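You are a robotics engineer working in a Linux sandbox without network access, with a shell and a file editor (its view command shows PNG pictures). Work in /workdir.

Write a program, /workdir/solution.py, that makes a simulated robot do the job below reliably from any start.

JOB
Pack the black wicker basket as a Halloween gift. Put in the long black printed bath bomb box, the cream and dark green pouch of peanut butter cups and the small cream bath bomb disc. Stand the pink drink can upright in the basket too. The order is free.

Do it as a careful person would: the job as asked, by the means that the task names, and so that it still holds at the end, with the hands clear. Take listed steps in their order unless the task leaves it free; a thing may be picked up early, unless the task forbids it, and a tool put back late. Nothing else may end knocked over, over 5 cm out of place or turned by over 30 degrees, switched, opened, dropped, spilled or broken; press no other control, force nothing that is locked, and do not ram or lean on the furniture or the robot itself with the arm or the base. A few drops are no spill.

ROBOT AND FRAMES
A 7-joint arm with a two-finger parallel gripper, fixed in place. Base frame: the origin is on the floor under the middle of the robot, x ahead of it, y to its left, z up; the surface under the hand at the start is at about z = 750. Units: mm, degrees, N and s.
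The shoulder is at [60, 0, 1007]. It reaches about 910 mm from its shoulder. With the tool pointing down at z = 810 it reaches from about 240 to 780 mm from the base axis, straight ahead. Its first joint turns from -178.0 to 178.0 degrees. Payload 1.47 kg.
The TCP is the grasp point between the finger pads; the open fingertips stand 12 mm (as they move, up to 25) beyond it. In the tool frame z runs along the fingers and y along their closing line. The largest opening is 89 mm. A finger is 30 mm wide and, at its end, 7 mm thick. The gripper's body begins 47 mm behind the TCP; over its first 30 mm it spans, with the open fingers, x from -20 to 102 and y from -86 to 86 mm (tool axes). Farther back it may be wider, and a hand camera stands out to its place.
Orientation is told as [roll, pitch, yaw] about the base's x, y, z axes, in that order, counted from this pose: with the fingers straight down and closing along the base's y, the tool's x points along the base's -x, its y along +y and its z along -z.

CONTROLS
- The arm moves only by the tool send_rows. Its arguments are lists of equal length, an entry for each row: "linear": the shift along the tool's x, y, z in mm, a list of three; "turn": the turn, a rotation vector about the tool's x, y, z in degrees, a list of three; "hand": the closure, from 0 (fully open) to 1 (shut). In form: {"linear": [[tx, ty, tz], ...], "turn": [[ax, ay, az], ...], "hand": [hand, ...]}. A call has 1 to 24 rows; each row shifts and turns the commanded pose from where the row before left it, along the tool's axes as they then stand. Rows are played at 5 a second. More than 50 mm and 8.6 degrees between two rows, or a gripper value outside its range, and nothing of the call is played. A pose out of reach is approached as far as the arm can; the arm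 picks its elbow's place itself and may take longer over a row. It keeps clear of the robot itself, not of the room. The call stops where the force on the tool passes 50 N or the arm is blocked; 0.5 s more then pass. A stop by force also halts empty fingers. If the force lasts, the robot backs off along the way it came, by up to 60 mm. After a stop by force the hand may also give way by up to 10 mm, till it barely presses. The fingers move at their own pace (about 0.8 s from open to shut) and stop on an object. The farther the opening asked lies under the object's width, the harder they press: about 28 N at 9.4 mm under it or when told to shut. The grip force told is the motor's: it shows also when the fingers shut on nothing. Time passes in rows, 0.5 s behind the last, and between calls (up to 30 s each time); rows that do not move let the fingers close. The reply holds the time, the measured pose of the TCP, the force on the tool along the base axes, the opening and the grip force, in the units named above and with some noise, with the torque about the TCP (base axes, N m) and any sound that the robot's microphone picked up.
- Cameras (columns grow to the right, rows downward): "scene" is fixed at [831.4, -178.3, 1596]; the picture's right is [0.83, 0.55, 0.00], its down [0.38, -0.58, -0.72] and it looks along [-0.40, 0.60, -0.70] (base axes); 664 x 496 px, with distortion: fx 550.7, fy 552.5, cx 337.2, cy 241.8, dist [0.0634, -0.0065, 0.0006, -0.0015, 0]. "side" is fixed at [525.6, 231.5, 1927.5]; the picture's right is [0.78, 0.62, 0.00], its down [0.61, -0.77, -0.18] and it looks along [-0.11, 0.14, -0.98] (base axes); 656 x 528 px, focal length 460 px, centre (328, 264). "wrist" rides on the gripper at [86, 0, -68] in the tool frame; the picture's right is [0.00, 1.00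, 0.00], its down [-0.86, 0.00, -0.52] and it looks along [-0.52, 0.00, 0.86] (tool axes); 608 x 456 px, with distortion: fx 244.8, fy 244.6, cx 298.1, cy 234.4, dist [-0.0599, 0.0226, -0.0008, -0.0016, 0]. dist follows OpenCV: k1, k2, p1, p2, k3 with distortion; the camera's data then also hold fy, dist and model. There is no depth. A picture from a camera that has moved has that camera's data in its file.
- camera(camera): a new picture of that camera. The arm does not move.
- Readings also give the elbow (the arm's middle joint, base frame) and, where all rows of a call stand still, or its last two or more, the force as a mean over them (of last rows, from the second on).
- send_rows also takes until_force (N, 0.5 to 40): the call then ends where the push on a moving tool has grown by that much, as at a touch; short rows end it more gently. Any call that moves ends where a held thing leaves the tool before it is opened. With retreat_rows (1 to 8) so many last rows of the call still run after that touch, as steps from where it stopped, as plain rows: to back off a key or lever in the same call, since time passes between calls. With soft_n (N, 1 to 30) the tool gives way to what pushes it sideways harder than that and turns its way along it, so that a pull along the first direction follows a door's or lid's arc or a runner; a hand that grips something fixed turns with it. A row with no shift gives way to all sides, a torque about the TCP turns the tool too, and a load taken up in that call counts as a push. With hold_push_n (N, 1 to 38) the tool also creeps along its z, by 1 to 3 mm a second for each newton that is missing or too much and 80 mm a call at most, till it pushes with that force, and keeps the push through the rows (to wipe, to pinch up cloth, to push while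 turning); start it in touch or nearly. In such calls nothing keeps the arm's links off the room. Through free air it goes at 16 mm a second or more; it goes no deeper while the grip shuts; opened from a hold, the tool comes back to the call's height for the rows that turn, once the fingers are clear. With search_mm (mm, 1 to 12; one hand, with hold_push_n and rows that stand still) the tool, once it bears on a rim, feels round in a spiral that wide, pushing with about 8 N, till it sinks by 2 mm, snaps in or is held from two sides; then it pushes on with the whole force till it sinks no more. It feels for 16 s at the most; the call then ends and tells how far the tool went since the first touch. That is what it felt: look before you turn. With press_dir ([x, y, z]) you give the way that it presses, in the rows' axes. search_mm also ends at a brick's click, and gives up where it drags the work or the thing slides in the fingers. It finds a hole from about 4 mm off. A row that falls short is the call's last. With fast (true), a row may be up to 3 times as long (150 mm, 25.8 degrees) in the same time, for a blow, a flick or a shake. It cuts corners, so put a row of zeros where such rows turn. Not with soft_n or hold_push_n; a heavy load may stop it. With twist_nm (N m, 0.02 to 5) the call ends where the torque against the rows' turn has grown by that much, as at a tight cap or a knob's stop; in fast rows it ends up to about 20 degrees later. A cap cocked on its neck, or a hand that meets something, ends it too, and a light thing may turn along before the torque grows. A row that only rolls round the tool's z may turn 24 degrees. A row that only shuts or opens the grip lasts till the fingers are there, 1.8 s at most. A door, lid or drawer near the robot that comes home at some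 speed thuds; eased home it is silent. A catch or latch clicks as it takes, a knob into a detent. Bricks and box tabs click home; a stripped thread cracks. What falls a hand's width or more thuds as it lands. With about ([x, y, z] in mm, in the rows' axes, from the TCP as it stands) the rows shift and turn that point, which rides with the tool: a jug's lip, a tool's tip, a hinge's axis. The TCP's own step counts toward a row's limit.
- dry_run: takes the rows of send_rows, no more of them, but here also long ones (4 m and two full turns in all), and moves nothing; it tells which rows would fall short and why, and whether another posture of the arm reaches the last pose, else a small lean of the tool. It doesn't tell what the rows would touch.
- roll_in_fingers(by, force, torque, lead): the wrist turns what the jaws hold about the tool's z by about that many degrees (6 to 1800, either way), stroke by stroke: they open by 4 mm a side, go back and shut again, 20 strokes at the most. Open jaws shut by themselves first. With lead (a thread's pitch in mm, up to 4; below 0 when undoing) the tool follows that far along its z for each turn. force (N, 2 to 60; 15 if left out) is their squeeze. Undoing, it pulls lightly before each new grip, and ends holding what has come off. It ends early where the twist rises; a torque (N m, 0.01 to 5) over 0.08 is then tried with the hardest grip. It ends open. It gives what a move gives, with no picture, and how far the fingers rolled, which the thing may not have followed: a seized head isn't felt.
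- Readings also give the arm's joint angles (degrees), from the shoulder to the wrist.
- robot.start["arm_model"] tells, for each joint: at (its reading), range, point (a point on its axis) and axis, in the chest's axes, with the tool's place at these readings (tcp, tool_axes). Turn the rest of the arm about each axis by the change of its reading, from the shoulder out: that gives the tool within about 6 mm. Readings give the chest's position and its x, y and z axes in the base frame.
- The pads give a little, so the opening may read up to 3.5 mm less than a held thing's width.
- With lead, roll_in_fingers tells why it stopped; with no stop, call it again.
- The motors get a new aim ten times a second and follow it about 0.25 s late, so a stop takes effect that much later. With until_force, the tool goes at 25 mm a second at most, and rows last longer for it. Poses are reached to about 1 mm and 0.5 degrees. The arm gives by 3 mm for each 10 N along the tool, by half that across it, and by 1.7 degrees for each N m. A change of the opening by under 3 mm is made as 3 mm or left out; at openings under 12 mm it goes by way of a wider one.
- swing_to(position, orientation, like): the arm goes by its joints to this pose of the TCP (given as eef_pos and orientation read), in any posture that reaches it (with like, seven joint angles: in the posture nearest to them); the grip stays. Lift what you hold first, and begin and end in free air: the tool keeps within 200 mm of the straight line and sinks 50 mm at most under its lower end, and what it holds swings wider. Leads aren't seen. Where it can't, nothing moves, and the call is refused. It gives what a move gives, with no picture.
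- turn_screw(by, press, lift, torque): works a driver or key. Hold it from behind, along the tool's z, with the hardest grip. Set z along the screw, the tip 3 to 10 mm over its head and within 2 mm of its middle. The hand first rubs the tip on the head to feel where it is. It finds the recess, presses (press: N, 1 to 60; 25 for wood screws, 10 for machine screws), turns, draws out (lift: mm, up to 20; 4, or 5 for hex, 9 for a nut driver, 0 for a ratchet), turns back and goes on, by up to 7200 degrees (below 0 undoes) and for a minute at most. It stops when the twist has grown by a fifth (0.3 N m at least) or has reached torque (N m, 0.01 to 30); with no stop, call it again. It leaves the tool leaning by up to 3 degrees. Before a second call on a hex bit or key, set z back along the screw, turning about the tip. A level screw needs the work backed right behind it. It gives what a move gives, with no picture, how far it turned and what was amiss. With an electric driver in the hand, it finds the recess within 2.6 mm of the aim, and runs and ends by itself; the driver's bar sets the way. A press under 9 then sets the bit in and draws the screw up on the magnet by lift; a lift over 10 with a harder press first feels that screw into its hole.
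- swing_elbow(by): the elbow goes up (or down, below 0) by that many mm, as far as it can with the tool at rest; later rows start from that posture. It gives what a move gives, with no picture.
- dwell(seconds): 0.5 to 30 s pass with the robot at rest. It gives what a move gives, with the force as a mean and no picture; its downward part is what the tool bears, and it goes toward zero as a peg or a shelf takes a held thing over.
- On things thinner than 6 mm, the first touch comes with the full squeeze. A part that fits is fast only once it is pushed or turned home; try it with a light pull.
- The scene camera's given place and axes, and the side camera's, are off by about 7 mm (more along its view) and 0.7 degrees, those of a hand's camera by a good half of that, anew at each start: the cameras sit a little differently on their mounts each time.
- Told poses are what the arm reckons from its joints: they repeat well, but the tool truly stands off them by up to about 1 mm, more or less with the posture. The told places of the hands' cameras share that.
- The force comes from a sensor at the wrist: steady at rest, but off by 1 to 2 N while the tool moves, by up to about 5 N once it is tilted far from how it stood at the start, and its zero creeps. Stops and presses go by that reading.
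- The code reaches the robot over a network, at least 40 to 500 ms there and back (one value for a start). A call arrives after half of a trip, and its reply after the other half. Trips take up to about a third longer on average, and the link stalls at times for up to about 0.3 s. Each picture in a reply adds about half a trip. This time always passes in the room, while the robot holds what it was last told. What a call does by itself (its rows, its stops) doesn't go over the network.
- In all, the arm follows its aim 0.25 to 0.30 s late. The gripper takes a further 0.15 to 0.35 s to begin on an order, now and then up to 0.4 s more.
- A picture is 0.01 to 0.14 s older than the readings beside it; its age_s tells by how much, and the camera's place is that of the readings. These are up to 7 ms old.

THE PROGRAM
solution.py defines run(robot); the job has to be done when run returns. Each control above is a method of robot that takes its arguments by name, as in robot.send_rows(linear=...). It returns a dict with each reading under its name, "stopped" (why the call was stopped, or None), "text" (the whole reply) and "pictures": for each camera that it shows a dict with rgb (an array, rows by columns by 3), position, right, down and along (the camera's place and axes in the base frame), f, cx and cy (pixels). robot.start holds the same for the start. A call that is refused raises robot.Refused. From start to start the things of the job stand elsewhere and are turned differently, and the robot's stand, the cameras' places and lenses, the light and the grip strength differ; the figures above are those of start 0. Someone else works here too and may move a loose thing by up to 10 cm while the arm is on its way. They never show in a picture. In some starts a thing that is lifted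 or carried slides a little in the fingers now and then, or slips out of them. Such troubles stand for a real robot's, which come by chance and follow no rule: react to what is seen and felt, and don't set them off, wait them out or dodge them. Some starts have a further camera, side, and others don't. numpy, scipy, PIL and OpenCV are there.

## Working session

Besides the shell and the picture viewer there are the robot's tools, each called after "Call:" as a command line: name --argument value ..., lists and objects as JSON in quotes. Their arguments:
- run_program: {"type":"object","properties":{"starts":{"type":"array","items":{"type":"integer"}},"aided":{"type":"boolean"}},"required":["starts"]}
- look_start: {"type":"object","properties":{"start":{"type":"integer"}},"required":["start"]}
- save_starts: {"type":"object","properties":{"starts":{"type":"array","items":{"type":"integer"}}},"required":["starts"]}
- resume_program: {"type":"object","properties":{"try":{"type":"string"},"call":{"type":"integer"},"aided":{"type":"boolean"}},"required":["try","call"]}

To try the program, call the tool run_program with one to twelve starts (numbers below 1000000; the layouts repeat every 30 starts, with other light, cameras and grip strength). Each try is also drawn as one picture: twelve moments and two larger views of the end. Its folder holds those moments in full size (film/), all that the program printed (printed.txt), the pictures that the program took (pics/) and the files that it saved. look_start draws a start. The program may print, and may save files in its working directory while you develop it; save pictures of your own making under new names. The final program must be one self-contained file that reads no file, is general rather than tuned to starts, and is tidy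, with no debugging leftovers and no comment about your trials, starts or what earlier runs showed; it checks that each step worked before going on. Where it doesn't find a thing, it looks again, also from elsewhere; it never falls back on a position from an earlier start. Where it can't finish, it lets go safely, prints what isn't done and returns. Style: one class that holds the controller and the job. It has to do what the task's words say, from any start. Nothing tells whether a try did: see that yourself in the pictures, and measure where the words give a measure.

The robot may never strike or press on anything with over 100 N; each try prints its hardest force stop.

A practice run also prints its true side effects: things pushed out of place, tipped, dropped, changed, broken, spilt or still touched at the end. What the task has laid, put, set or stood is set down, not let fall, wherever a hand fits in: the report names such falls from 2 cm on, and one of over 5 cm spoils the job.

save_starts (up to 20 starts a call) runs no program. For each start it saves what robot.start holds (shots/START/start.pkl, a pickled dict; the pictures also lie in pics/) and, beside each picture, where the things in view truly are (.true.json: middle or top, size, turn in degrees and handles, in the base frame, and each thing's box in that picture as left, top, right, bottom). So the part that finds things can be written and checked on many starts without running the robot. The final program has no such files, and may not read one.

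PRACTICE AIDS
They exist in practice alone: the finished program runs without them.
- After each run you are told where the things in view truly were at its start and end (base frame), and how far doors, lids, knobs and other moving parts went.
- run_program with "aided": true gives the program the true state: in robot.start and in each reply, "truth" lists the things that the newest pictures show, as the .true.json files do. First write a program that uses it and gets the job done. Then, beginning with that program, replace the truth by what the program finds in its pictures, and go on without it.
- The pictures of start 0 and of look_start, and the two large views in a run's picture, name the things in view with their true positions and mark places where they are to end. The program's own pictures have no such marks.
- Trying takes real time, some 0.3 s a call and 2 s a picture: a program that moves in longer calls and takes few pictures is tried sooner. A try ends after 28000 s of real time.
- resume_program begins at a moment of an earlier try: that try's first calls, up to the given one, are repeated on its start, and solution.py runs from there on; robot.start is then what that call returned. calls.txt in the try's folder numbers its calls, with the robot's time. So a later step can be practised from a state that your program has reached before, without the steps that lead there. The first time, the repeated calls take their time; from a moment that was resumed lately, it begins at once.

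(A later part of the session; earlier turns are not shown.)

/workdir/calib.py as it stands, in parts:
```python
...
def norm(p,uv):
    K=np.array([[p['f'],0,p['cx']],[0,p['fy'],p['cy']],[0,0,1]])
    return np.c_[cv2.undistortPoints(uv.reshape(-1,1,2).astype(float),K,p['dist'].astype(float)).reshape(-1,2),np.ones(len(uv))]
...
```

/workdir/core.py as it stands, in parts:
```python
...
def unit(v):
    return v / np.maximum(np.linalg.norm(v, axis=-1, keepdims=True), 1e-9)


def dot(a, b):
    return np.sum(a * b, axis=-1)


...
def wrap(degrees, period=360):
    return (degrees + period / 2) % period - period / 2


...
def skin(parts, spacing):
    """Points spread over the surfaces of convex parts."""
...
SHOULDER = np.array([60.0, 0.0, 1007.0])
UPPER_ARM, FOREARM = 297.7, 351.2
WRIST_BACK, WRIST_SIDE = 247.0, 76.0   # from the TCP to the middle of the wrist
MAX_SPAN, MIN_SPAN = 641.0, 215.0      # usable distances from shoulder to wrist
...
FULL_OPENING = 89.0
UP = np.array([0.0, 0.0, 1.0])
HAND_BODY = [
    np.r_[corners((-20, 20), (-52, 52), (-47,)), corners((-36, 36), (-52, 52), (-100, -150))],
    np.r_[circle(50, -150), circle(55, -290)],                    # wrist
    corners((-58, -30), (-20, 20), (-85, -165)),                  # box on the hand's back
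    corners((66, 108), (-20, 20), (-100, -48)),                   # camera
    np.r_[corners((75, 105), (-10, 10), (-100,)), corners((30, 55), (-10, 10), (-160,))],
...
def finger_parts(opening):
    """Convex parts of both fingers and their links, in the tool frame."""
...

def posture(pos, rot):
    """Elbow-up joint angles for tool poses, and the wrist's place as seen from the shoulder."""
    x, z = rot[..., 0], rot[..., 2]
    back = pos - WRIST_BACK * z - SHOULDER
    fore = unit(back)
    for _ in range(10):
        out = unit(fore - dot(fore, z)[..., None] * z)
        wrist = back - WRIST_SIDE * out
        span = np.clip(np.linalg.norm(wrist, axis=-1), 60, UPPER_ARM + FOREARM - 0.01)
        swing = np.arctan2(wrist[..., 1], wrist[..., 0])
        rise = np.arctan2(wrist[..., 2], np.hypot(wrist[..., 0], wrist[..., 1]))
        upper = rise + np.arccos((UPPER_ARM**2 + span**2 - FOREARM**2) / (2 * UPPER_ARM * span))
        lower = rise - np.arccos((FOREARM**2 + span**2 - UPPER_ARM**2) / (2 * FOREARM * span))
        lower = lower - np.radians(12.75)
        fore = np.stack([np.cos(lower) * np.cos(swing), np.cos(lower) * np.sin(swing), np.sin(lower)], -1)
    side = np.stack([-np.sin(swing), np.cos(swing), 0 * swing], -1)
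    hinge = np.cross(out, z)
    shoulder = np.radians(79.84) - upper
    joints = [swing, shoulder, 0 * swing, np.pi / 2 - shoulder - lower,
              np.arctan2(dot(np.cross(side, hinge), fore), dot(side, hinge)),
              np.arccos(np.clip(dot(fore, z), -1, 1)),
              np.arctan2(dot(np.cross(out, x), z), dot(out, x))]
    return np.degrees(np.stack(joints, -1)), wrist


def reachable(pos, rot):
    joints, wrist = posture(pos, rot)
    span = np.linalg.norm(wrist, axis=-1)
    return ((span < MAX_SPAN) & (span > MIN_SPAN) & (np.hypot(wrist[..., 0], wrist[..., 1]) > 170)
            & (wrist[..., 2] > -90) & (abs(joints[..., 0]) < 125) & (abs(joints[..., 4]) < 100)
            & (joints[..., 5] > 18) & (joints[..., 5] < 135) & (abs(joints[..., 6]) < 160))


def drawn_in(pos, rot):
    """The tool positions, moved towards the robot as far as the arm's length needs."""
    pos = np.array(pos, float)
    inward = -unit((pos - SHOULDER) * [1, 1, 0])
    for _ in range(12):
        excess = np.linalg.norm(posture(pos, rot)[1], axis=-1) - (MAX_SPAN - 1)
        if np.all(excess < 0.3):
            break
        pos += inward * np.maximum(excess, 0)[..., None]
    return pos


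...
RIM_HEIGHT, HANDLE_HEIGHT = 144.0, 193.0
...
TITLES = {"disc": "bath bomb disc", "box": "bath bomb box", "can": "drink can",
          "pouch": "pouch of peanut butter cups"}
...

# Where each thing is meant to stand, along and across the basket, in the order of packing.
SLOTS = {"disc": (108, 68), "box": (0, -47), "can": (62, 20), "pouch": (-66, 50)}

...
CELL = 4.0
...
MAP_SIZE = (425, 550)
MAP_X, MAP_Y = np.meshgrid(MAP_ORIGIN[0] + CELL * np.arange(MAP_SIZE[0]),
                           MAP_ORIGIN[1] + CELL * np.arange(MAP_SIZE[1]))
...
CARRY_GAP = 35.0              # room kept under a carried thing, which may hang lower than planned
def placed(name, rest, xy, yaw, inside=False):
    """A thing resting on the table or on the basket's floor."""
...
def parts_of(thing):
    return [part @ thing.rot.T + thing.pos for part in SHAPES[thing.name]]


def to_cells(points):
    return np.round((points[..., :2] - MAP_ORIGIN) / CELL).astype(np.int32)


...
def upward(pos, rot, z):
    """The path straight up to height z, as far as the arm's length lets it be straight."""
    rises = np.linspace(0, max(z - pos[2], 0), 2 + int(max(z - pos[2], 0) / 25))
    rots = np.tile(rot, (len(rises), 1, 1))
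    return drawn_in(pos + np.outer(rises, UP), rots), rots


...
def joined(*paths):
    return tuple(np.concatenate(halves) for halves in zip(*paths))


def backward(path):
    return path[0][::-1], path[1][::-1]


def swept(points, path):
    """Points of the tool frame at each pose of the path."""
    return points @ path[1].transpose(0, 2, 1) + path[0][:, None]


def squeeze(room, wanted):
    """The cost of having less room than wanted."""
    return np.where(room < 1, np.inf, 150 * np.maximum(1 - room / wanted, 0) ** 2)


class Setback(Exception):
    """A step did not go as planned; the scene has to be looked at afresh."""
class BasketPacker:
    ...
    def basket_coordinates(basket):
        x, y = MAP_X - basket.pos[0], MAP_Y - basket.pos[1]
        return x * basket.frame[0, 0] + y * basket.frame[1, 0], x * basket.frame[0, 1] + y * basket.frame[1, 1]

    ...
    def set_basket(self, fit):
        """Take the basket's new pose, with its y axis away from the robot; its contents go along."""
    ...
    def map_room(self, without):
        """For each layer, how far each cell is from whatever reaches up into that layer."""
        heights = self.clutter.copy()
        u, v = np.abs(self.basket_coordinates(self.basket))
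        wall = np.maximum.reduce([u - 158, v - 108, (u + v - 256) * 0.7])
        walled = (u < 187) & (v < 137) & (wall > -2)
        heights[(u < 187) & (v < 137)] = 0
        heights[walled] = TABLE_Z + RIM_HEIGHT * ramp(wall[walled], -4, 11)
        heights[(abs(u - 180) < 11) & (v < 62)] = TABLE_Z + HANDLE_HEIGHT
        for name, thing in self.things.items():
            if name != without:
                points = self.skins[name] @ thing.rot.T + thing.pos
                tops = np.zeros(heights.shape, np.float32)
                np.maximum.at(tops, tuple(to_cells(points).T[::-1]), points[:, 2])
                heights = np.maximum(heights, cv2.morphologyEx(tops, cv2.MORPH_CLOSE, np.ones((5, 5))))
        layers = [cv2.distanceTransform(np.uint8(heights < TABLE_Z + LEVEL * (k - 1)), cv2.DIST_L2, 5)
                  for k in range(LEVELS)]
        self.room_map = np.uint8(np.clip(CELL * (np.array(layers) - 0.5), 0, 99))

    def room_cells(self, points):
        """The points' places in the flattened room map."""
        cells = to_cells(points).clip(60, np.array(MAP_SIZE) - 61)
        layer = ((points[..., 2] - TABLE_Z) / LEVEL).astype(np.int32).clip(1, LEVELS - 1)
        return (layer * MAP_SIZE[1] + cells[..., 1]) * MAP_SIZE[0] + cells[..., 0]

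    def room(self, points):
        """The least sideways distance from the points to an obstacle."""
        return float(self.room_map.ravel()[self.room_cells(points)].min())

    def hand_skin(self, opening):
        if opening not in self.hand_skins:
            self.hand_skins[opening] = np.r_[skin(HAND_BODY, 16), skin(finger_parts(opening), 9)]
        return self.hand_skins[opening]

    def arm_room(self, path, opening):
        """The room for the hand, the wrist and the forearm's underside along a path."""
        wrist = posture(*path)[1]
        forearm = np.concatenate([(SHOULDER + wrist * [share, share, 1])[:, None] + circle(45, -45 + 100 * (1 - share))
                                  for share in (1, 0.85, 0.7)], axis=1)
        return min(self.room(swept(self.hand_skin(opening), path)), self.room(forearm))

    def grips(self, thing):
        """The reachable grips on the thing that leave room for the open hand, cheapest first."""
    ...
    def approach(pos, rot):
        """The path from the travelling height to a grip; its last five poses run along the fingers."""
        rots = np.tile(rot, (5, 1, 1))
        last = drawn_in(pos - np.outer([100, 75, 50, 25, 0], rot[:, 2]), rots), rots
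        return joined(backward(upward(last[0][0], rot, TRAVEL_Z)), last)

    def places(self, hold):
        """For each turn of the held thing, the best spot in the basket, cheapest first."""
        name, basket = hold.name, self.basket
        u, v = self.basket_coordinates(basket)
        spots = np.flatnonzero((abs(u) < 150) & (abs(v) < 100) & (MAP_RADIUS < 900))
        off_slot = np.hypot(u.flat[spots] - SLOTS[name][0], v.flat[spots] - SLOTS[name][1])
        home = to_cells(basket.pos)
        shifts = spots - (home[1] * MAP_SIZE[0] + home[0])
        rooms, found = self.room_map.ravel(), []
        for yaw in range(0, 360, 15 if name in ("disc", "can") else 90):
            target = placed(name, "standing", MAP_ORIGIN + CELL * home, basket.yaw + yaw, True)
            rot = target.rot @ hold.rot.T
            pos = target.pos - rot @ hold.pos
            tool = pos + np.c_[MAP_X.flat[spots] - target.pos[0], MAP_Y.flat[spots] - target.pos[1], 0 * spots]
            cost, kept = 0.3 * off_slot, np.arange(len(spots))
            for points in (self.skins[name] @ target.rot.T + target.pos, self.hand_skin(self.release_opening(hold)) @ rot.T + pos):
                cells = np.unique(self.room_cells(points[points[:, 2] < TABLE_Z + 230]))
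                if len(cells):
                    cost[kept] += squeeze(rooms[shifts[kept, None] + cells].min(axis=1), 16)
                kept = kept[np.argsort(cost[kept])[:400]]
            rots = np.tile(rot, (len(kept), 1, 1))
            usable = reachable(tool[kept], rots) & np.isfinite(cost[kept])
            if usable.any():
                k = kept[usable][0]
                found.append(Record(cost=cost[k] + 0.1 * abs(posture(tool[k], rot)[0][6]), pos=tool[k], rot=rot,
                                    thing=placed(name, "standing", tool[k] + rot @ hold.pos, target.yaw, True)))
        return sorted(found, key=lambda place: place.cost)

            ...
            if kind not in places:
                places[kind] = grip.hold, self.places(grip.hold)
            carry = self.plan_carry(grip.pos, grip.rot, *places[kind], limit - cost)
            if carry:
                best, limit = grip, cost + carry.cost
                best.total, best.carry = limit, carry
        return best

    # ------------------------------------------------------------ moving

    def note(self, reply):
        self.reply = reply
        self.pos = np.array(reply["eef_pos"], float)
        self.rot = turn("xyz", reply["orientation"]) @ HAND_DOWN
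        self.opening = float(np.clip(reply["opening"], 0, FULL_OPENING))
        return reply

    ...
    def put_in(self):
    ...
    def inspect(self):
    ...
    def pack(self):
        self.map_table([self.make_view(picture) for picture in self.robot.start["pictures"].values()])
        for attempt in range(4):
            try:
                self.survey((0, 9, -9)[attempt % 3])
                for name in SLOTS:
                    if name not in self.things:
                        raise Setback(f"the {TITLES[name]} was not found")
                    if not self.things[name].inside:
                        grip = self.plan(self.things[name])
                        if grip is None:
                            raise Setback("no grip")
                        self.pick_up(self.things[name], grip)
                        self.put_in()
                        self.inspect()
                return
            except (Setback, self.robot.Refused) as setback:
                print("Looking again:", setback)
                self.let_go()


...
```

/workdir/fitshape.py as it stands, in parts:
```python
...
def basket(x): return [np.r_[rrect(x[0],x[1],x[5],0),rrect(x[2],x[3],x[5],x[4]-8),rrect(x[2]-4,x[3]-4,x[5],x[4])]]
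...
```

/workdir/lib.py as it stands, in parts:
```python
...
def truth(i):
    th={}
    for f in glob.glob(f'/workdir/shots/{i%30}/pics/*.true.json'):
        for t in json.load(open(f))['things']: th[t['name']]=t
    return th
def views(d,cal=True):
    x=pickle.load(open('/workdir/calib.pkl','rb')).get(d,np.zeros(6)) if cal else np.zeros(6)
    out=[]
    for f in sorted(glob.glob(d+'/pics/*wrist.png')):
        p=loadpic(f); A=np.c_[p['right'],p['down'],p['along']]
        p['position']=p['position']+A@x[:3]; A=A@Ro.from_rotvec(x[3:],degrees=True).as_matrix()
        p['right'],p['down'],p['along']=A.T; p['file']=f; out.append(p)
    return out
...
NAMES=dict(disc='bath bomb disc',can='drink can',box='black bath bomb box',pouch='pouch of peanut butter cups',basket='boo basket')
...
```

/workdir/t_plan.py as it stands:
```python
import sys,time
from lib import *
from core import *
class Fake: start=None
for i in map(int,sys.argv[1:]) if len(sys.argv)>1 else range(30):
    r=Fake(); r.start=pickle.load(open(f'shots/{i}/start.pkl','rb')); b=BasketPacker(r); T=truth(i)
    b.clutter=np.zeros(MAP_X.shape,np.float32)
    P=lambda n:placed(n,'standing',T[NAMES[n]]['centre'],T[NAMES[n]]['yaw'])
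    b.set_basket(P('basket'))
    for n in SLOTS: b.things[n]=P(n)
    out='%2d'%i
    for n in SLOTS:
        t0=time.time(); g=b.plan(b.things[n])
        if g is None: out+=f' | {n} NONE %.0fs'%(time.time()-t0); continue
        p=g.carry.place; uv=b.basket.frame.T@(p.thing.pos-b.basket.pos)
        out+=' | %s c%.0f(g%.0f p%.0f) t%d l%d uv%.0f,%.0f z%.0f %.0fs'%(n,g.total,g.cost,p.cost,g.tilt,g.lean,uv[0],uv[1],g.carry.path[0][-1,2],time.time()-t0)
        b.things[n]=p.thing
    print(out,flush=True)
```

```bash
cd /workdir && python3 - <<'E'
s=open('core.py').read()
a=s.index("    def places(self, hold):"); b=s.index("    # ------------------------------------------------------------ moving")
s=s[:a]+'''    def slot(self, name, spin=0):
        along, across, yaw = SLOTS[name]
        return placed(name, "standing", self.basket.pos + self.basket.frame @ [along, across, 0],
                      self.basket.yaw + yaw + spin, True)

    def places(self, hold):
        """The best spots in the basket for the held thing, at different turns, cheapest first."""
        name, rooms, found = hold.name, self.room_map.ravel(), []
        unclaimed = np.ones(MAP_X.shape, np.uint8)
        for other, thing in self.things.items():
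            if other != name and not thing.inside:
                cv2.fillConvexPoly(unclaimed, cv2.convexHull(to_cells(np.concatenate(parts_of(self.slot(other))))), 0)
        to_claims = CELL * cv2.distanceTransform(unclaimed, cv2.DIST_L2, 5).clip(0, 9).ravel()
        u, v = self.basket_coordinates(self.basket)
        spots = np.flatnonzero((abs(u) < 150) & (abs(v) < 100))
        column, row = to_cells(self.slot(name).pos)
        home = row * MAP_SIZE[0] + column
        shifts = np.c_[MAP_X.flat[spots] - MAP_X.flat[home], MAP_Y.flat[spots] - MAP_Y.flat[home], 0 * spots]
        for spin in range(0, 360, 15) if name in ("disc", "can") else (0, 180, -9, 171, 9, 189):
            target = self.slot(name, spin)
            rot = target.rot @ hold.rot.T
            pos = target.pos - rot @ hold.pos
            if abs(posture(pos, rot)[0][6]) > 165:
                continue
            own = np.unique(self.room_cells(self.skins[name] @ target.rot.T + target.pos))
            hand = np.unique(self.room_cells(self.hand_skin(self.release_opening(hold)) @ rot.T + pos))
            footprint = np.unique(own % MAP_X.size)
            moves = (spots - home)[:, None]
            cost = (0.2 * np.linalg.norm(shifts, axis=1) + squeeze(rooms[moves + own].min(axis=1), 20)
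                    + squeeze(to_claims[moves + footprint].min(axis=1) + 1, 14))
            kept = np.argsort(cost)[:500]
            rots = np.tile(rot, (len(kept), 1, 1))
            cost = cost[kept] + squeeze(rooms[moves[kept] + hand].min(axis=1), 13)
            cost += np.where(reachable(pos + shifts[kept], rots), 0.1 * abs(posture(pos, rot)[0][6]), np.inf)
            shift = shifts[kept[cost.argmin()]]
            if np.isfinite(cost.min()):
                found.append(Record(cost=cost.min(), pos=pos + shift, rot=rot,
                                    thing=placed(name, "standing", target.pos + shift, target.yaw, True)))
        return sorted(found, key=lambda place: place.cost)[:4]

    @staticmethod
    def release_opening(hold):
        return min(max(hold.width + 14, 30), FULL_OPENING)

    def carry(self, pos, rot, hold, place):
        """The cheapest way up, across and down from a tool pose to a place; None if there is none."""
        load = self.skins[hold.name] @ hold.rot.T + hold.pos
        lowest = max(pos[2], place.pos[2] + RIM_HEIGHT + CARRY_GAP + 8)
        best = Record(cost=np.inf)
        for long_way in (False, True):
            for extra in range(0, 130, 16):
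                cost = 0.15 * extra + 20 * long_way
                if cost >= best.cost:
                    break
                up, down = upward(pos, rot, lowest + extra), backward(upward(place.pos, place.rot, lowest + extra))
                over = across((up[0][-1], rot), (down[0][0], place.rot), long_way)
                whole = joined(up, over, down)
                if not reachable(*whole).all() or np.abs(np.diff(posture(*whole)[0], axis=0)).max() > 40:
                    break
                cost += (squeeze(self.room(swept(load, over) - CARRY_GAP * UP), 30)
                         + squeeze(self.room(swept(load, down)), 8)
                         + squeeze(self.room(swept(np.r_[load, load @ hold.lean.T], up)[min(2, len(up[0]) - 1):]) + 2, 14))
                if cost < best.cost:
                    cost += squeeze(self.arm_room(whole, hold.width), 8)
                if cost < best.cost:
                    best = Record(cost=cost, path=joined(up, over), down=down, place=place)
        return best

    def plan_carry(self, pos, rot, hold, places, limit=np.inf):
        best = None
        for place in places:
            if place.cost >= limit - 10:
                break
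            carry = self.carry(pos, rot, hold, place)
            if place.cost + carry.cost < limit:
                best, limit = carry, place.cost + carry.cost
                best.cost = limit
        return best

    def plan(self, thing):
        """The cheapest grip on the thing with which it can also be carried and set down."""
        self.map_room(thing.name)
        best, limit, places = None, np.inf, {}
        for grip in self.grips(thing):
            if grip.cost >= limit - 20:
                break
            cost = grip.cost + squeeze(self.arm_room(self.approach(grip.pos, grip.rot), grip.opening), 24)
            if cost >= limit - 20:
                continue
            kind = (grip.hold.width, *np.round(grip.hold.pos), *np.round(grip.hold.rot[:, 2], 2))
            if kind not in places:
                places[kind] = grip.hold, self.places(grip.hold)
            carry = self.plan_carry(grip.pos, grip.rot, grip.hold, places[kind][1], limit - cost)
            if carry:
                best, limit = grip, cost + carry.cost
                best.total, best.carry, best.pick = limit, carry, cost
        return best

'''+s[b:]
s=s.replace('''# Where each thing is meant to stand, along and across the basket, in the order of packing.
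SLOTS = {"disc": (108, 68), "box": (0, -47), "can": (62, 20), "pouch": (-66, 50)}''','''# Where each thing is meant to stand (along and across the basket, turn), in the order of packing.
SLOTS = {"disc": (-85, -48, 0), "box": (0, -19, -9), "can": (-76, 59, 0), "pouch": (66, 49, -9)}''')
s=s.replace("np.uint8(np.clip(CELL * (np.array(layers) - 0.5), 0, 99))","np.uint8(CELL * (np.clip(layers, 0.5, 25) - 0.5))")
open('core.py','w').write(s)
s=open('t_plan.py').read()
s=s.replace("c%.0f(g%.0f p%.0f)","c%.0f(g%.0f a%.0f p%.0f)").replace("g.total,g.cost,p.cost","g.total,g.cost,g.pick-g.cost,p.cost")
open('t_plan.py','w').write(s)
E
(timeout 550 python3 t_plan.py 0 1 2 3 4 5 6 7 > v/p1.txt & timeout 550 python3 t_plan.py 8 10 12 14 15 19 20 25 > v/p2.txt; wait); cat v/p1.txt v/p2.txt
```

```text
 0 | disc c19(g8 a0 p3) t-5 l0 uv-77,-51 z1022 3s | box c61(g29 a0 p32) t35 l0 uv-11,-13 z1031 2s | can c272(g29 a0 p233) t35 l0 uv108,56 z1038 1s | pouch c59(g2 a2 p48) t0 l0 uv-5,57 z1169 3s
 1 | disc c26(g7 a0 p12) t0 l0 uv-77,-48 z1022 2s | box c31(g6 a1 p24) t0 l0 uv-12,-15 z1023 2s | can c69(g7 a0 p62) t10 l0 uv-72,63 z1028 7s | pouch c114(g97 a0 p8) t5 l-36 uv62,53 z1185 1s
 2 | disc c149(g9 a84 p29) t0 l0 uv-99,-45 z1024 2s | box c98(g52 a0 p39) t10 l-12 uv-11,-13 z1071 6s | can c115(g8 a0 p90) t15 l0 uv-79,62 z1076 14s | pouch c35(g12 a0 p10) t10 l0 uv63,52 z1185 1s
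 3 | disc c16(g4 a0 p5) t-5 l0 uv-77,-52 z1022 1s | box c38(g11 a0 p27) t20 l0 uv12,-19 z1023 1s | can c58(g8 a0 p50) t15 l0 uv-72,59 z1028 2s | pouch c20(g4 a0 p9) t0 l0 uv66,49 z1169 1s
 4 | disc c19(g8 a0 p4) t-5 l0 uv-74,-54 z1022 2s | box c40(g15 a0 p25) t25 l0 uv3,-16 z1024 1s | can c73(g8 a0 p65) t15 l0 uv-59,59 z1028 9s | pouch c52(g29 a0 p16) t40 l0 uv66,49 z1170 1s
 5 | disc c15(g3 a0 p4) t-5 l0 uv-74,-54 z1022 1s | box c50(g15 a0 p28) t20 l0 uv-3,-16 z1071 1s | can c73(g3 a0 p63) t-5 l0 uv-68,62 z1076 6s | pouch c38(g20 a0 p11) t25 l0 uv66,49 z1169 1s
 6 | disc c14(g4 a0 p4) t-5 l0 uv-74,-54 z1022 1s | box c32(g9 a0 p23) t10 l0 uv-3,-16 z1023 1s | can c70(g8 a0 p62) t15 l0 uv-65,59 z1028 6s | pouch c89(g71 a0 p11) t0 l-24 uv63,52 z1169 1s
 7 | disc c28(g10 a0 p10) t-15 l0 uv-88,-62 z1027 2s | box c100(g48 a0 p44) t35 l0 uv8,-33 z1079 6s | can c72(g11 a0 p54) t15 l0 uv-65,59 z1076 6s | pouch c23(g5 a0 p10) t10 l0 uv66,49 z1169 1s
 8 | disc c22(g10 a1 p3) t-5 l0 uv-77,-52 z1022 3s | box c42(g13 a0 p26) t15 l0 uv8,-19 z1023 1s | can c42(g8 a0 p27) t15 l0 uv-60,59 z1076 4s | pouch c21(g4 a0 p10) t0 l0 uv66,49 z1169 1s
10 | disc c28(g6 a0 p14) t-10 l0 uv-97,-60 z1024 2s | box c38(g6 a0 p25) t0 l0 uv-12,-15 z1071 2s | can c55(g8 a0 p47) t15 l0 uv-76,59 z1028 7s | pouch c70(g50 a0 p13) t40 l-3 uv62,53 z1170 1s
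12 | disc c36(g15 a4 p9) t-15 l0 uv-88,-62 z1027 2s | box c50(g15 a0 p28) t20 l0 uv3,-16 z1071 1s | can c76(g8 a0 p60) t15 l0 uv-76,59 z1076 6s | pouch c27(g10 a0 p10) t15 l0 uv63,52 z1169 1s
14 | disc c17(g7 a0 p4) t-5 l0 uv-74,-54 z1022 2s | box c82(g60 a0 p22) t0 l18 uv3,-16 z1023 1s | can c70(g8 a0 p60) t15 l0 uv-76,59 z1028 9s | pouch c31(g12 a0 p12) t15 l0 uv63,52 z1169 1s
15 | disc NONE 1s | box c58(g45 a0 p13) t20 l-6 uv-3,-16 z1023 1s | can c111(g11 a0 p84) t15 l0 uv-65,59 z1076 7s | pouch c26(g8 a0 p11) t15 l0 uv63,52 z1169 1s
19 | disc c79(g17 a51 p4) t-15 l0 uv-77,-52 z1027 2s | box c68(g43 a0 p25) t15 l6 uv-8,-15 z1023 1s | can c62(g0 a0 p55) t0 l0 uv-68,59 z1076 4s | pouch c22(g4 a0 p10) t0 l0 uv66,49 z1169 1s
20 | disc c17(g6 a0 p4) t-5 l0 uv-74,-54 z1022 1s | box c83(g67 a0 p16) t5 l21 uv3,-16 z1023 0s | can c83(g15 a0 p60) t15 l0 uv-76,59 z1076 8s | pouch c84(g65 a0 p12) t35 l-12 uv63,52 z1169 1s
25 | disc c25(g11 a0 p8) t-10 l0 uv-91,-59 z1024 2s | box c60(g15 a0 p42) t25 l0 uv-17,-13 z1024 2s | can c215(g22 a0 p192) t30 l0 uv102,56 z1034 1s | pouch c52(g7 a0 p38) t0 l0 uv-16,57 z1169 3s
```

```bash
cd /workdir && python3 - <<'E'
from lib import *
from core import *
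class Fake: start=None
def mk(i):
    r=Fake(); r.start=pickle.load(open(f'shots/{i}/start.pkl','rb')); b=BasketPacker(r); T=truth(i)
    b.clutter=np.zeros(MAP_X.shape,np.float32)
    P=lambda n:placed(n,'standing',T[NAMES[n]]['centre'],T[NAMES[n]]['yaw'])
    b.set_basket(P('basket'))
    for n in SLOTS: b.things[n]=P(n)
    return b
b=mk(0); print([j['range'] for j in b.robot.start['arm_model']['joints']] if 'joints' in b.robot.start['arm_model'] else b.robot.start['arm_model'])
for i in (2,15,19,7,12,18):
    b=mk(i); print(i,{n:(np.round(b.basket.frame.T@(t.pos-b.basket.pos))[:2],round(wrap(t.yaw-b.basket.yaw,180))) for n,t in b.things.items()},b.basket.frame.T@(SHOULDER-b.basket.pos))
for i in (0,25,6):
  b=mk(i)
  for n in ('disc','box'): b.things[n]=b.plan(b.things[n]).carry.place.thing
  g=b.plan(b.things['can']); h=g.hold
  t=b.slot('can')
  for spin in range(0,360,30):
    t=b.slot('can',spin); rot=t.rot@h.rot.T; pos=t.pos-rot@h.pos
    parts=HAND_BODY+finger_parts(80)
    print(i,spin,np.round(posture(pos,rot)[0]),reachable(pos,rot),b.room(b.skins['can']@t.rot.T+t.pos),[int(b.room(skin([p],9)@rot.T+pos)) for p in parts])
E
```

```text
{'at': [46.07, -3.35, 0.81, 86.74, 0.03, 96.7, -133.14], 'range': [[-175.0, 175.0], [-116.0, 118.0], [-175.0, 175.0], [-3.0, 181.0], [-175.0, 175.0], [-95.0, 178.0], [-175.0, 175.0]], 'point': [[60.0, 0.0, 0.0], [60.0, 0.0, 0.0], [48.1, -12.3, 292.5], [83.9, 25.9, 295.6], [310.3, 267.8, 412.0], [310.3, 267.8, 412.0], [362.2, 323.1, 314.9]], 'axis': [[0.0, 0.0, 1.0], [-0.7202, 0.6938, 0.0], [-0.0406, -0.0421, 0.9983], [-0.7299, 0.6836, -0.0008], [0.6789, 0.7251, 0.1152], [-0.7299, 0.6835, -0.0002], [-0.0008, -0.0012, -1.0]], 'slides': [False, False, False, False, False, False, False], 'tcp': [362.1, 323.0, 165.1], 'tool_axes': [[-1.0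, -0.0004, 0.0008], [-0.0004, 1.0, -0.0012], [-0.0008, -0.0012, -1.0]]}
2 {'disc': (array([-302., -110.]), 27), 'box': (array([-115.,  298.]), 21), 'can': (array([-354.,  -20.]), 56), 'pouch': (array([303., 102.]), -8)} [ -77.78 -472.35  185.  ]
15 {'disc': (array([-269.,  -78.]), -19), 'box': (array([-30., 390.]), 21), 'can': (array([-355.,  -89.]), 78), 'pouch': (array([420., 205.]), 50)} [ -62.93 -372.65  185.  ]
19 {'disc': (array([-354.,  -78.]), -57), 'box': (array([ 24., 394.]), -18), 'can': (array([-388.,   32.]), -3), 'pouch': (array([289., 109.]), -80)} [ -20. -355.  185.]
7 {'disc': (array([-432.,   -5.]), -55), 'box': (array([ 28., 364.]), -44), 'can': (array([-356., -112.]), -27), 'pouch': (array([380., 126.]), 53)} [ -77.78 -422.85  185.  ]
12 {'disc': (array([-247.,  -57.]), 1), 'box': (array([-204.,  293.]), 61), 'can': (array([-315.,   54.]), -66), 'pouch': (array([301., 136.]), 36)} [-127.28 -472.35  185.  ]
18 {'disc': (array([-262.,  -23.]), -48), 'box': (array([-34., 298.]), 40), 'can': (array([-339.,  251.]), 0), 'pouch': (array([345., 112.]), -18)} [ -77.78 -472.35  185.  ]
0 0 [ 52.  19.   0. 121. -63.  23.  92.] True 9.0 [0, 9, 6, 85, 98, 12, 3, 2, 2, 0, 76]
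0 30 [  46.   26.    0.  103. -148.   16.  148.] False 9.0 [37, 65, 68, 73, 98, 9, 2, 9, 23, 14, 70]
0 60 [ 51.  19.   0. 122.  67.  15. -87.] False 9.0 [42, 98, 79, 61, 98, 0, 0, 29, 12, 26, 29]
0 90 [  42.   23.    0.  113.   53.   40. -104.] True 9.0 [20, 98, 76, 32, 98, 0, 0, 62, 2, 0, 0]
0 120 [  38.   33.    0.   96.   40.   63. -119.] True 9.0 [3, 98, 37, 31, 98, 0, 0, 90, 2, 0, 0]
0 150 [  39.   46.    0.   71.   28.   86. -134.] True 9.0 [0, 98, 0, 31, 98, 0, 3, 59, 0, 0, 0]
0 180 [  43.   65.    0.   36.   16.  110. -151.] False 9.0 [0, 98, 0, 45, 98, 6, 26, 26, 6, 0, 0]
0 210 [  49.   72.    0.   24.    2.  120. -176.] False 9.0 [0, 98, 0, 70, 98, 26, 14, 0, 12, 6, 0]
0 240 [ 55.  72.   0.  24. -13. 117. 158.] False 9.0 [0, 83, 0, 81, 98, 6, 0, 0, 0, 2, 2]
0 270 [ 60.  51.   0.  62. -24.  93. 139.] True 9.0 [0, 29, 0, 93, 98, 0, 0, 0, 0, 0, 6]
0 300 [ 62.  36.   0.  89. -36.  70. 124.] True 9.0 [0, 2, 0, 98, 98, 2, 0, 0, 0, 0, 23]
0 330 [ 59.  25.   0. 109. -49.  47. 109.] True 9.0 [0, 0, 0, 93, 98, 3, 0, 0, 0, 0, 42]
25 0 [ 57.  40.   0.  79. -16.  86. 152.] True 6.0 [0, 68, 0, 90, 98, 0, 0, 0, 0, 0, 6]
25 30 [ 61.  31.   0.  95. -27.  72. 133.] True 6.0 [0, 12, 0, 98, 98, 0, 0, 0, 0, 0, 17]
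25 60 [ 60.  22.   0. 112. -39.  53. 116.] True 6.0 [0, 0, 0, 98, 98, 3, 0, 0, 0, 0, 37]
25 90 [ 56.  15.   0. 125. -50.  33.  97.] True 6.0 [0, 2, 0, 90, 98, 6, 6, 6, 0, 0, 62]
25 120 [ 47.  12.   0. 131. -62.  11.  76.] False 6.0 [17, 48, 42, 78, 98, 19, 2, 2, 12, 3, 81]
25 150 [  58.   16.    0.  123.   98.   11. -100.] False 6.0 [40, 98, 73, 67, 98, 0, 0, 14, 23, 33, 45]
25 180 [ 47.  13.   0. 129.  53.  25. -90.] True 6.0 [29, 98, 93, 42, 98, 0, 0, 40, 6, 6, 9]
25 210 [  41.   19.    0.  117.   43.   46. -110.] True 6.0 [9, 98, 59, 20, 98, 0, 0, 76, 2, 0, 0]
25 240 [  39.   28.    0.  101.   31.   66. -127.] True 6.0 [0, 98, 14, 20, 98, 0, 0, 79, 0, 0, 0]
25 270 [  42.   37.    0.   85.   20.   82. -145.] True 9.0 [0, 98, 0, 29, 98, 0, 12, 48, 2, 0, 0]
25 300 [  46.   45.    0.   71.    8.   93. -165.] False 6.0 [0, 98, 0, 57, 98, 15, 34, 20, 17, 2, 0]
25 330 [ 52.  46.   0.  69.  -4.  95. 173.] False 6.0 [0, 98, 0, 79, 98, 17, 2, 0, 3, 3, 3]
6 0 [  40.   18.    0.  115.   15.   57. -134.] True 6.0 [0, 98, 98, 3, 98, 0, 0, 79, 0, 0, 0]
6 30 [  42.   21.    0.  110.    8.   63. -157.] True 9.0 [0, 98, 98, 29, 98, 6, 15, 53, 9, 0, 0]
6 60 [ 45.  22.   0. 108.  -0.  65. 180.] False 6.0 [14, 98, 89, 70, 98, 29, 29, 23, 17, 9, 9]
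6 90 [ 48.  21.   0. 110.  -8.  63. 157.] True 9.0 [0, 98, 59, 93, 98, 9, 0, 0, 0, 2, 6]
6 120 [ 50.  18.   0. 115. -15.  57. 134.] True 9.0 [0, 98, 26, 65, 98, 0, 0, 0, 0, 0, 26]
6 150 [ 50.  13.   0. 123. -21.  47. 110.] True 6.0 [3, 98, 3, 40, 98, 2, 0, 0, 0, 0, 51]
6 180 [ 49.   9.   0. 130. -23.  36.  82.] True 6.0 [9, 98, 12, 17, 98, 2, 0, 0, 0, 0, 65]
6 210 [ 46.   7.   0. 136. -18.  25.  47.] True 9.0 [14, 98, 34, 3, 98, 12, 6, 6, 6, 0, 79]
6 240 [ 45.   6.   0. 139.   0.  21.  -0.] True 6.0 [37, 98, 70, 3, 98, 14, 9, 9, 29, 29, 53]
6 270 [ 43.   7.   0. 136.  18.  26. -47.] True 9.0 [26, 98, 98, 3, 98, 0, 0, 17, 12, 12, 14]
6 300 [ 41.   9.   0. 130.  23.  36. -83.] True 9.0 [9, 98, 98, 14, 98, 0, 0, 45, 2, 0, 0]
6 330 [  39.   13.    0.  123.   21.   47. -110.] True 6.0 [3, 98, 98, 2, 98, 0, 0, 85, 2, 0, 0]
```

```bash
cd /workdir && python3 - <<'E'
s=open('core.py').read()
a=s.index("def posture(pos, rot):"); b=s.index("def drawn_in(")
s=s[:a]+'''def posture(pos, rot):
    """Elbow-up joint angles for tool poses, and the wrist's place as seen from the shoulder."""
    x, z = rot[..., 0], rot[..., 2]
    wrist = back = pos - WRIST_BACK * z - SHOULDER
    for _ in range(8):
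        span = np.clip(np.linalg.norm(wrist, axis=-1), 60, UPPER_ARM + FOREARM - 0.01)
        swing = np.arctan2(wrist[..., 1], wrist[..., 0])
        rise = np.arctan2(wrist[..., 2], np.hypot(wrist[..., 0], wrist[..., 1]))
        upper = rise + np.arccos((UPPER_ARM**2 + span**2 - FOREARM**2) / (2 * UPPER_ARM * span))
        lower = rise - np.arccos((FOREARM**2 + span**2 - UPPER_ARM**2) / (2 * FOREARM * span)) - np.radians(12.75)
        fore = np.stack([np.cos(lower) * np.cos(swing), np.cos(lower) * np.sin(swing), np.sin(lower)], -1)
        side = np.stack([-np.sin(swing), np.cos(swing), 0 * swing], -1)
        ahead = unit(np.cross(z, side))
        bend = dot(fore, ahead)[..., None]
        sideways = fore - dot(fore, z)[..., None] * z - bend * ahead
        out = unit(ahead * (bend**2 + 0.02) + sideways * bend)    # damped where the wrist is straight
        wrist = back - WRIST_SIDE * out
    hinge = np.cross(out, z)
    shoulder = np.radians(79.84) - upper
    joints = [swing, shoulder, 0 * swing, np.pi / 2 - shoulder - lower,
              np.arctan2(dot(np.cross(side, hinge), fore), dot(side, hinge)),
              np.arctan2(dot(fore, out), dot(fore, z)),
              np.arctan2(dot(np.cross(out, x), z), dot(out, x))]
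    return np.degrees(np.stack(joints, -1)), wrist


def reachable(pos, rot):
    joints, wrist = posture(pos, rot)
    span = np.linalg.norm(wrist, axis=-1)
    return ((span < MAX_SPAN) & (span > MIN_SPAN) & (np.hypot(wrist[..., 0], wrist[..., 1]) > 170)
            & (wrist[..., 2] > -90) & (abs(joints[..., 0]) < 125) & (abs(joints[..., 4]) < 100)
            & (joints[..., 5] > -15) & (joints[..., 5] < 135) & (abs(joints[..., 6]) < 155))


'''+s[b:]
s=s.replace('''            cost = grip.cost + squeeze(self.arm_room(self.approach(grip.pos, grip.rot), grip.opening), 24)
''','''            grip.room = self.arm_room(self.approach(grip.pos, grip.rot), grip.opening)
            cost = grip.cost + squeeze(grip.room, 24)
''')
s=s.replace('''    # ------------------------------------------------------------ moving
''','''    def choose(self):
        """The next thing to pack and its grip; a neighbour that hems it in goes first."""
        first, *others = [self.things[name] for name in SLOTS if name in self.things and not self.things[name].inside]
        grip = self.plan(first)
        for other in sorted(others, key=lambda thing: np.linalg.norm(thing.pos - first.pos)):
            if grip is None or (grip.room < 16 and np.linalg.norm(other.pos - first.pos) < 170):
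                other_grip = self.plan(other)
                if other_grip:
                    return other, other_grip
        if grip is None:
            raise Setback(f"there is no way to grip and carry the {TITLES[first.name]}")
        return first, grip

    # ------------------------------------------------------------ moving
''')
a=s.index("                for name in SLOTS:\n                    if name not in self.things"); b=s.index("                return\n            except")
s=s[:a]+'''                for name in SLOTS:
                    if name not in self.things:
                        raise Setback(f"the {TITLES[name]} was not found")
                while not all(thing.inside for thing in self.things.values()):
                    thing, grip = self.choose()
                    self.map_room(thing.name)
                    self.pick_up(thing, grip)
                    self.put_in()
                    self.inspect()
'''+s[b:]
open('core.py','w').write(s)
s=open('t_plan.py').read()
s=s.replace("""    for n in SLOTS:
        t0=time.time(); g=b.plan(b.things[n])
        if g is None: out+=f' | {n} NONE %.0fs'%(time.time()-t0); continue
""","""    for _ in SLOTS:
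        t0=time.time()
        try: t,g=b.choose(); n=t.name
        except Setback as e: out+=' | '+str(e); break
""")
open('t_plan.py','w').write(s)
E
cat > tail.py <<'E'


# ================= development logging (not part of the final program)
import pickle, time, traceback
np.set_printoptions(precision=1, suppress=True, linewidth=220)
TRUE = dict(disc='bath bomb disc', can='drink can', box='black bath bomb box', pouch='pouch of peanut butter cups', basket='boo basket')
class Spy:
    def __init__(s, r):
        s.r = r; s.Refused = r.Refused; s.start = r.start; s.th = {}; s.f = open('log.txt', 'w'); s.n = 0; s.t = 0; s.p = None; s.see(r.start); s.views = []
    def log(s, *a): print('[%d %.0fs]' % (s.n, s.t), *a, file=s.f, flush=True)
    def see(s, r):
        s.t = r.get('t', s.t); s.p = r.get('eef_pos', s.p)
        for t in r.get('truth', []):
            o = s.th.get(t['name'])
            if o and 'centre' in t and t['name'] != getattr(s, 'busy', None) and np.linalg.norm(np.subtract(o['centre'], t['centre'])) > 5:
                s.log('MOVED', t['name'], o['centre'], o.get('yaw'), '->', t['centre'], t.get('yaw'), t.get('tilt'), 'tcp', s.p)
            s.th[t['name']] = t
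    def __getattr__(s, k):
        if k == 'busy': raise AttributeError
        def f(**kw):
            s.n += 1
            r = getattr(s.r, k)(**kw); s.see(r)
            if r.get('stopped'): s.log('STOP', k, r['stopped'][:110], r.get('eef_pos'), r.get('force'), 'open', r.get('opening'))
            if 'sound' in r or 'heard' in r.get('text', ''): s.log('SOUND', r.get('sound'))
            return r
        return f
class Dev(BasketPacker):
    def err(s, f):
        t = s.robot.th.get(TRUE[f.name]); o = '%s %s%s %s y%.0f q%.2f-%.2f' % (f.name, f.rest, ' in' if f.inside else '', f.pos[:2], f.yaw, f.fill, f.spill)
        if f.name == 'can': o += ' pink%.2f' % f.pink
        if f.name == 'pouch': o += ' green%.2f' % f.green
        if t: o += ' ERR %s yaw %s tilt %s z %s' % ((f.pos[:2] - t['centre'][:2]) @ f.frame[:2, :2], None if 'yaw' not in t else round(wrap(f.yaw - t['yaw'], 180)), t.get('tilt'), t['centre'][2])
        return o
    def look(s):
        v = super().look(); s.robot.views.append(dict(n=s.robot.n, pos=s.pos, rot=s.rot, opening=s.opening, held=s.held, mount=s.mount, things=dict(s.things), basket=s.basket, truth=dict(s.robot.th), reply={k: v for k, v in s.reply.items() if k not in ('pictures', 'truth')}))
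        return v
    def find(s, views, name, inside):
        f = super().find(views, name, inside); s.robot.log('find', s.err(f) if f else (name, inside, None)); return f
    def refine(s, clues, thing, steps=(8, 4, 2, 1)):
        f = super().refine(clues, thing, steps)
        if steps[0] != 8: s.robot.log('refit', len(clues), s.err(f), 'shift %.0f turn %.0f' % (np.linalg.norm(f.pos - thing.pos), f.yaw - thing.yaw))
        return f
    def choose(s):
        t0 = time.time(); s.robot.busy = None; t, g = super().choose()
        s.robot.log('PLAN', t.name, t.rest, 'tilt', g.tilt, 'lean', g.lean, 'w', g.hold.width, 'room', g.room, 'cost %.0f %.0f' % (g.cost, g.total), 'j', np.round(posture(g.pos, g.rot)[0]), '%.0fs' % (time.time() - t0))
        return t, g
    def state(s):
        o = 'tcp %s open %.1f gf %.0f j %s' % (s.pos, s.opening, s.reply['grasp_force'], np.round(s.reply['joint angles']))
        t = s.robot.th.get(getattr(s.robot, 'busy', None))
        if t: o += ' | at %s tilt %s' % (t['centre'], t.get('tilt'))
        if t and s.held: o += ' slide %s' % (s.rot.T @ (t['centre'] - s.pos) - s.held.pos)
        return o
    def load(s):
        v = super().load(); s.robot.log('load %.2f' % v, 'T', s.reply['ft_torque'], s.state()); return v
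    def open_to(s, opening):
        if opening == 0 and getattr(s, 'aimed', None): s.robot.busy = TRUE[s.aimed]
        super().open_to(opening); s.robot.log('open_to', opening, s.state())
    def pick_up(s, thing, grip):
        s.aimed = thing.name; return super().pick_up(thing, grip)
def run(robot):
    spy = Spy(robot); d = Dev(spy); t0 = time.time()
    import builtins
    globals()['print'] = lambda *a, **k: builtins.print(*a, **k) if k else (spy.log('PRINT', *a), builtins.print(*[str(x)[:90] for x in a]))
    try: d.pack()
    except Exception: spy.log(traceback.format_exc()); builtins.print(traceback.format_exc()[-300:])
    spy.log('END real %.0f' % (time.time() - t0))
    plain = lambda o: {k: plain(v) for k, v in o.items()} if isinstance(o, dict) else o
    pickle.dump(spy.views, open('views.pkl', 'wb'))
    if d.clutter is not None: cv2.imwrite('clutter.png', np.clip((d.clutter - 750) * .7, 0, 255).astype(np.uint8)[::-1])
E
cat > mk.sh <<'E'
cat core.py tail.py > solution.py
E
sh mk.sh
(timeout 550 python3 t_plan.py 0 1 2 3 4 5 6 7 9 11 13 16 17 18 21 > v/p1.txt & timeout 550 python3 t_plan.py 8 10 12 14 15 19 20 25 22 23 24 26 27 28 29 > v/p2.txt; wait); cat v/p1.txt v/p2.txt
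```

```text
 0 | disc c19(g8 a0 p3) t-5 l0 uv-77,-51 z1022 3s | box c61(g29 a0 p32) t35 l0 uv-11,-13 z1031 2s | can c158(g29 a0 p71) t35 l0 uv-68,62 z1038 3s | pouch c24(g2 a2 p12) t0 l0 uv63,52 z1169 1s
 1 | disc c26(g7 a0 p12) t0 l0 uv-77,-48 z1022 2s | box c31(g6 a1 p24) t0 l0 uv-12,-15 z1023 2s | can c50(g10 a0 p40) t20 l0 uv-68,63 z1028 7s | pouch c114(g97 a0 p8) t5 l-36 uv66,49 z1185 1s
 2 | can c29(g11 a0 p11) t20 l0 uv-68,56 z1076 5s | disc c27(g5 a0 p15) t-10 l0 uv-23,-59 z1022 2s | box c89(g52 a0 p36) t10 l-12 uv-6,-19 z1023 4s | pouch c34(g12 a0 p10) t10 l0 uv66,49 z1185 1s
 3 | disc c16(g4 a0 p5) t-5 l0 uv-77,-52 z1022 1s | box c38(g11 a0 p27) t20 l0 uv12,-19 z1023 1s | can c57(g8 a0 p50) t15 l0 uv-72,59 z1028 3s | pouch c20(g4 a0 p9) t0 l0 uv66,49 z1169 1s
 4 | disc c19(g8 a0 p4) t-5 l0 uv-74,-54 z1022 3s | box c39(g15 a0 p25) t25 l0 uv3,-16 z1024 1s | can c57(g10 a0 p47) t20 l0 uv-73,62 z1028 16s | pouch c49(g29 a0 p13) t40 l0 uv63,52 z1170 1s
 5 | disc c15(g3 a0 p4) t-5 l0 uv-74,-54 z1022 1s | box c50(g15 a0 p28) t20 l0 uv-3,-16 z1071 2s | can c74(g11 a0 p55) t20 l0 uv-73,62 z1076 16s | pouch c38(g20 a0 p11) t25 l0 uv66,49 z1169 1s
 6 | disc c14(g4 a0 p4) t-5 l0 uv-74,-54 z1022 1s | box c32(g9 a0 p23) t10 l0 uv-3,-16 z1023 1s | can c58(g11 a0 p47) t20 l0 uv-59,59 z1028 7s | pouch c90(g71 a0 p12) t0 l-24 uv66,49 z1169 1s
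 7 | disc c28(g10 a0 p10) t-15 l0 uv-88,-62 z1027 2s | box c81(g40 a0 p41) t40 l0 uv3,-16 z1035 4s | can c66(g11 a0 p47) t20 l0 uv-73,62 z1076 23s | pouch c24(g5 a0 p12) t10 l0 uv63,52 z1169 1s
 9 | disc c20(g8 a0 p4) t-5 l0 uv-77,-51 z1022 3s | box c79(g54 a0 p25) t0 l15 uv-6,-13 z1023 1s | can c44(g1 a0 p41) t0 l0 uv-68,62 z1028 10s | pouch c26(g7 a0 p12) t0 l0 uv69,52 z1169 1s
11 | disc c15(g4 a0 p4) t-5 l0 uv-74,-54 z1022 1s | box c31(g6 a0 p18) t10 l0 uv-6,-13 z1071 1s | can c66(g21 a0 p38) t20 l0 uv-62,62 z1076 8s | pouch c37(g15 a0 p14) t20 l0 uv66,49 z1169 1s
13 | disc c17(g6 a0 p3) t-5 l0 uv-73,-52 z1022 1s | box c49(g14 a0 p28) t25 l0 uv8,-19 z1072 3s | can c44(g8 a0 p36) t15 l0 uv-60,59 z1028 5s | pouch c50(g24 a9 p9) t0 l-3 uv66,49 z1169 1s
16 | disc c21(g6 a0 p8) t-10 l0 uv-91,-59 z1024 2s | box c64(g15 a0 p42) t20 l0 uv-17,-13 z1071 2s | can c63(g11 a0 p52) t20 l0 uv-68,62 z1028 3s | pouch c27(g8 a0 p12) t10 l0 uv63,52 z1169 1s
17 | disc c19(g8 a0 p4) t-5 l0 uv-74,-54 z1022 2s | box c56(g27 a0 p29) t35 l0 uv-14,-16 z1031 1s | can c62(g10 a0 p44) t20 l0 uv-65,59 z1076 8s | pouch c31(g14 a0 p10) t20 l0 uv66,49 z1169 1s
18 | disc c39(g12 a13 p7) t-15 l0 uv-91,-59 z1027 2s | box c66(g20 a0 p46) t25 l0 uv0,-13 z1024 3s | can c48(g11 a0 p38) t20 l0 uv-62,62 z1028 2s | pouch c41(g18 a0 p15) t20 l0 uv69,52 z1169 1s
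21 | disc c23(g6 a0 p10) t-10 l0 uv-88,-62 z1024 2s | box c115(g76 a0 p39) t25 l21 uv3,-16 z1024 6s | can c52(g18 a0 p26) t20 l0 uv-73,62 z1076 8s | pouch c39(g19 a0 p14) t25 l0 uv63,52 z1169 1s
 8 | disc c22(g10 a1 p3) t-5 l0 uv-77,-52 z1022 2s | box c42(g13 a0 p26) t15 l0 uv8,-19 z1023 2s | can c42(g8 a0 p26) t15 l0 uv-60,59 z1076 9s | pouch c21(g4 a0 p10) t0 l0 uv66,49 z1169 1s
10 | disc c28(g6 a0 p14) t-10 l0 uv-97,-60 z1024 2s | box c38(g6 a0 p25) t0 l0 uv-12,-15 z1071 2s | can c55(g8 a0 p47) t15 l0 uv-76,59 z1028 9s | pouch c70(g50 a0 p13) t40 l-3 uv62,53 z1170 1s
12 | disc c36(g15 a4 p9) t-15 l0 uv-88,-62 z1027 2s | box c50(g15 a0 p28) t20 l0 uv3,-16 z1071 2s | can c70(g12 a0 p51) t20 l0 uv-62,62 z1076 15s | pouch c28(g10 a0 p11) t15 l0 uv63,52 z1169 1s
14 | disc c17(g7 a0 p4) t-5 l0 uv-74,-54 z1022 2s | box c82(g60 a0 p22) t0 l18 uv3,-16 z1023 1s | can c59(g10 a0 p47) t20 l0 uv-73,62 z1028 14s | pouch c31(g12 a0 p12) t15 l0 uv63,52 z1169 1s
15 | can c27(g10 a0 p9) t20 l0 uv-62,56 z1076 5s | disc c50(g4 a0 p39) t0 l0 uv-93,-45 z1024 2s | box c103(g45 a0 p58) t20 l-6 uv3,-16 z1023 15s | pouch c26(g8 a0 p11) t15 l0 uv63,52 z1169 1s
19 | can c28(g3 a0 p18) t-5 l0 uv-68,55 z1076 9s | disc c34(g11 a0 p17) t-10 l0 uv-25,-56 z1022 5s | box c89(g43 a0 p46) t15 l6 uv4,-11 z1023 7s | pouch c35(g4 a0 p23) t0 l0 uv66,57 z1169 2s
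20 | disc c17(g6 a0 p4) t-5 l0 uv-74,-54 z1022 2s | box c83(g67 a0 p16) t5 l21 uv3,-16 z1023 1s | can c83(g15 a0 p60) t15 l0 uv-76,59 z1076 12s | pouch c84(g65 a0 p12) t35 l-12 uv63,52 z1169 1s
25 | disc c25(g11 a0 p8) t-10 l0 uv-91,-59 z1024 2s | box c60(g15 a0 p42) t25 l0 uv-17,-13 z1024 3s | can c127(g22 a0 p95) t30 l0 uv-65,65 z1034 1s | pouch c25(g7 a0 p11) t0 l0 uv66,49 z1169 1s
22 | disc c14(g3 a0 p3) t-5 l0 uv-77,-52 z1022 1s | box c43(g15 a0 p28) t20 l0 uv12,-19 z1023 1s | can c40(g11 a0 p30) t20 l0 uv-60,59 z1028 7s | pouch c22(g5 a0 p10) t0 l0 uv66,49 z1169 2s
23 | disc c16(g5 a0 p4) t-5 l0 uv-74,-54 z1022 2s | box c45(g11 a0 p27) t20 l0 uv-8,-16 z1071 2s | can c58(g10 a0 p40) t15 l0 uv-65,59 z1076 7s | pouch c27(g9 a0 p11) t15 l0 uv66,49 z1169 1s
24 | disc c14(g3 a0 p4) t-5 l0 uv-74,-54 z1022 1s | box c36(g12 a0 p24) t15 l0 uv-3,-16 z1023 1s | can c69(g11 a0 p51) t20 l0 uv-68,62 z1076 6s | pouch c54(g38 a0 p10) t5 l-6 uv63,52 z1169 1s
26 | disc c32(g16 a0 p9) t-15 l0 uv-93,-62 z1027 2s | box c41(g14 a0 p28) t15 l0 uv3,-16 z1023 1s | can c75(g17 a4 p47) t20 l0 uv-73,62 z1076 17s | pouch c22(g5 a0 p10) t5 l0 uv63,52 z1169 1s
27 | disc c16(g4 a0 p5) t-5 l0 uv-77,-52 z1022 1s | box c28(g5 a0 p23) t0 l0 uv8,-19 z1023 1s | can c61(g0 a0 p54) t0 l0 uv-68,59 z1076 6s | pouch c21(g5 a0 p9) t0 l0 uv66,49 z1169 1s
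28 | disc c27(g9 a7 p4) t-5 l0 uv-74,-54 z1022 2s | box c49(g21 a0 p28) t25 l0 uv-14,-16 z1024 1s | can c62(g10 a0 p44) t20 l0 uv-65,59 z1076 7s | pouch c34(g16 a0 p11) t30 l0 uv66,49 z1169 1s
29 | disc c28(g5 a0 p16) t-10 l0 uv-93,-60 z1024 3s | box c51(g21 a0 p28) t25 l0 uv-12,-15 z1024 2s | can c67(g6 a1 p53) t-5 l0 uv-68,59 z1076 4s | pouch c20(g4 a0 p9) t0 l0 uv66,49 z1169 1s
```

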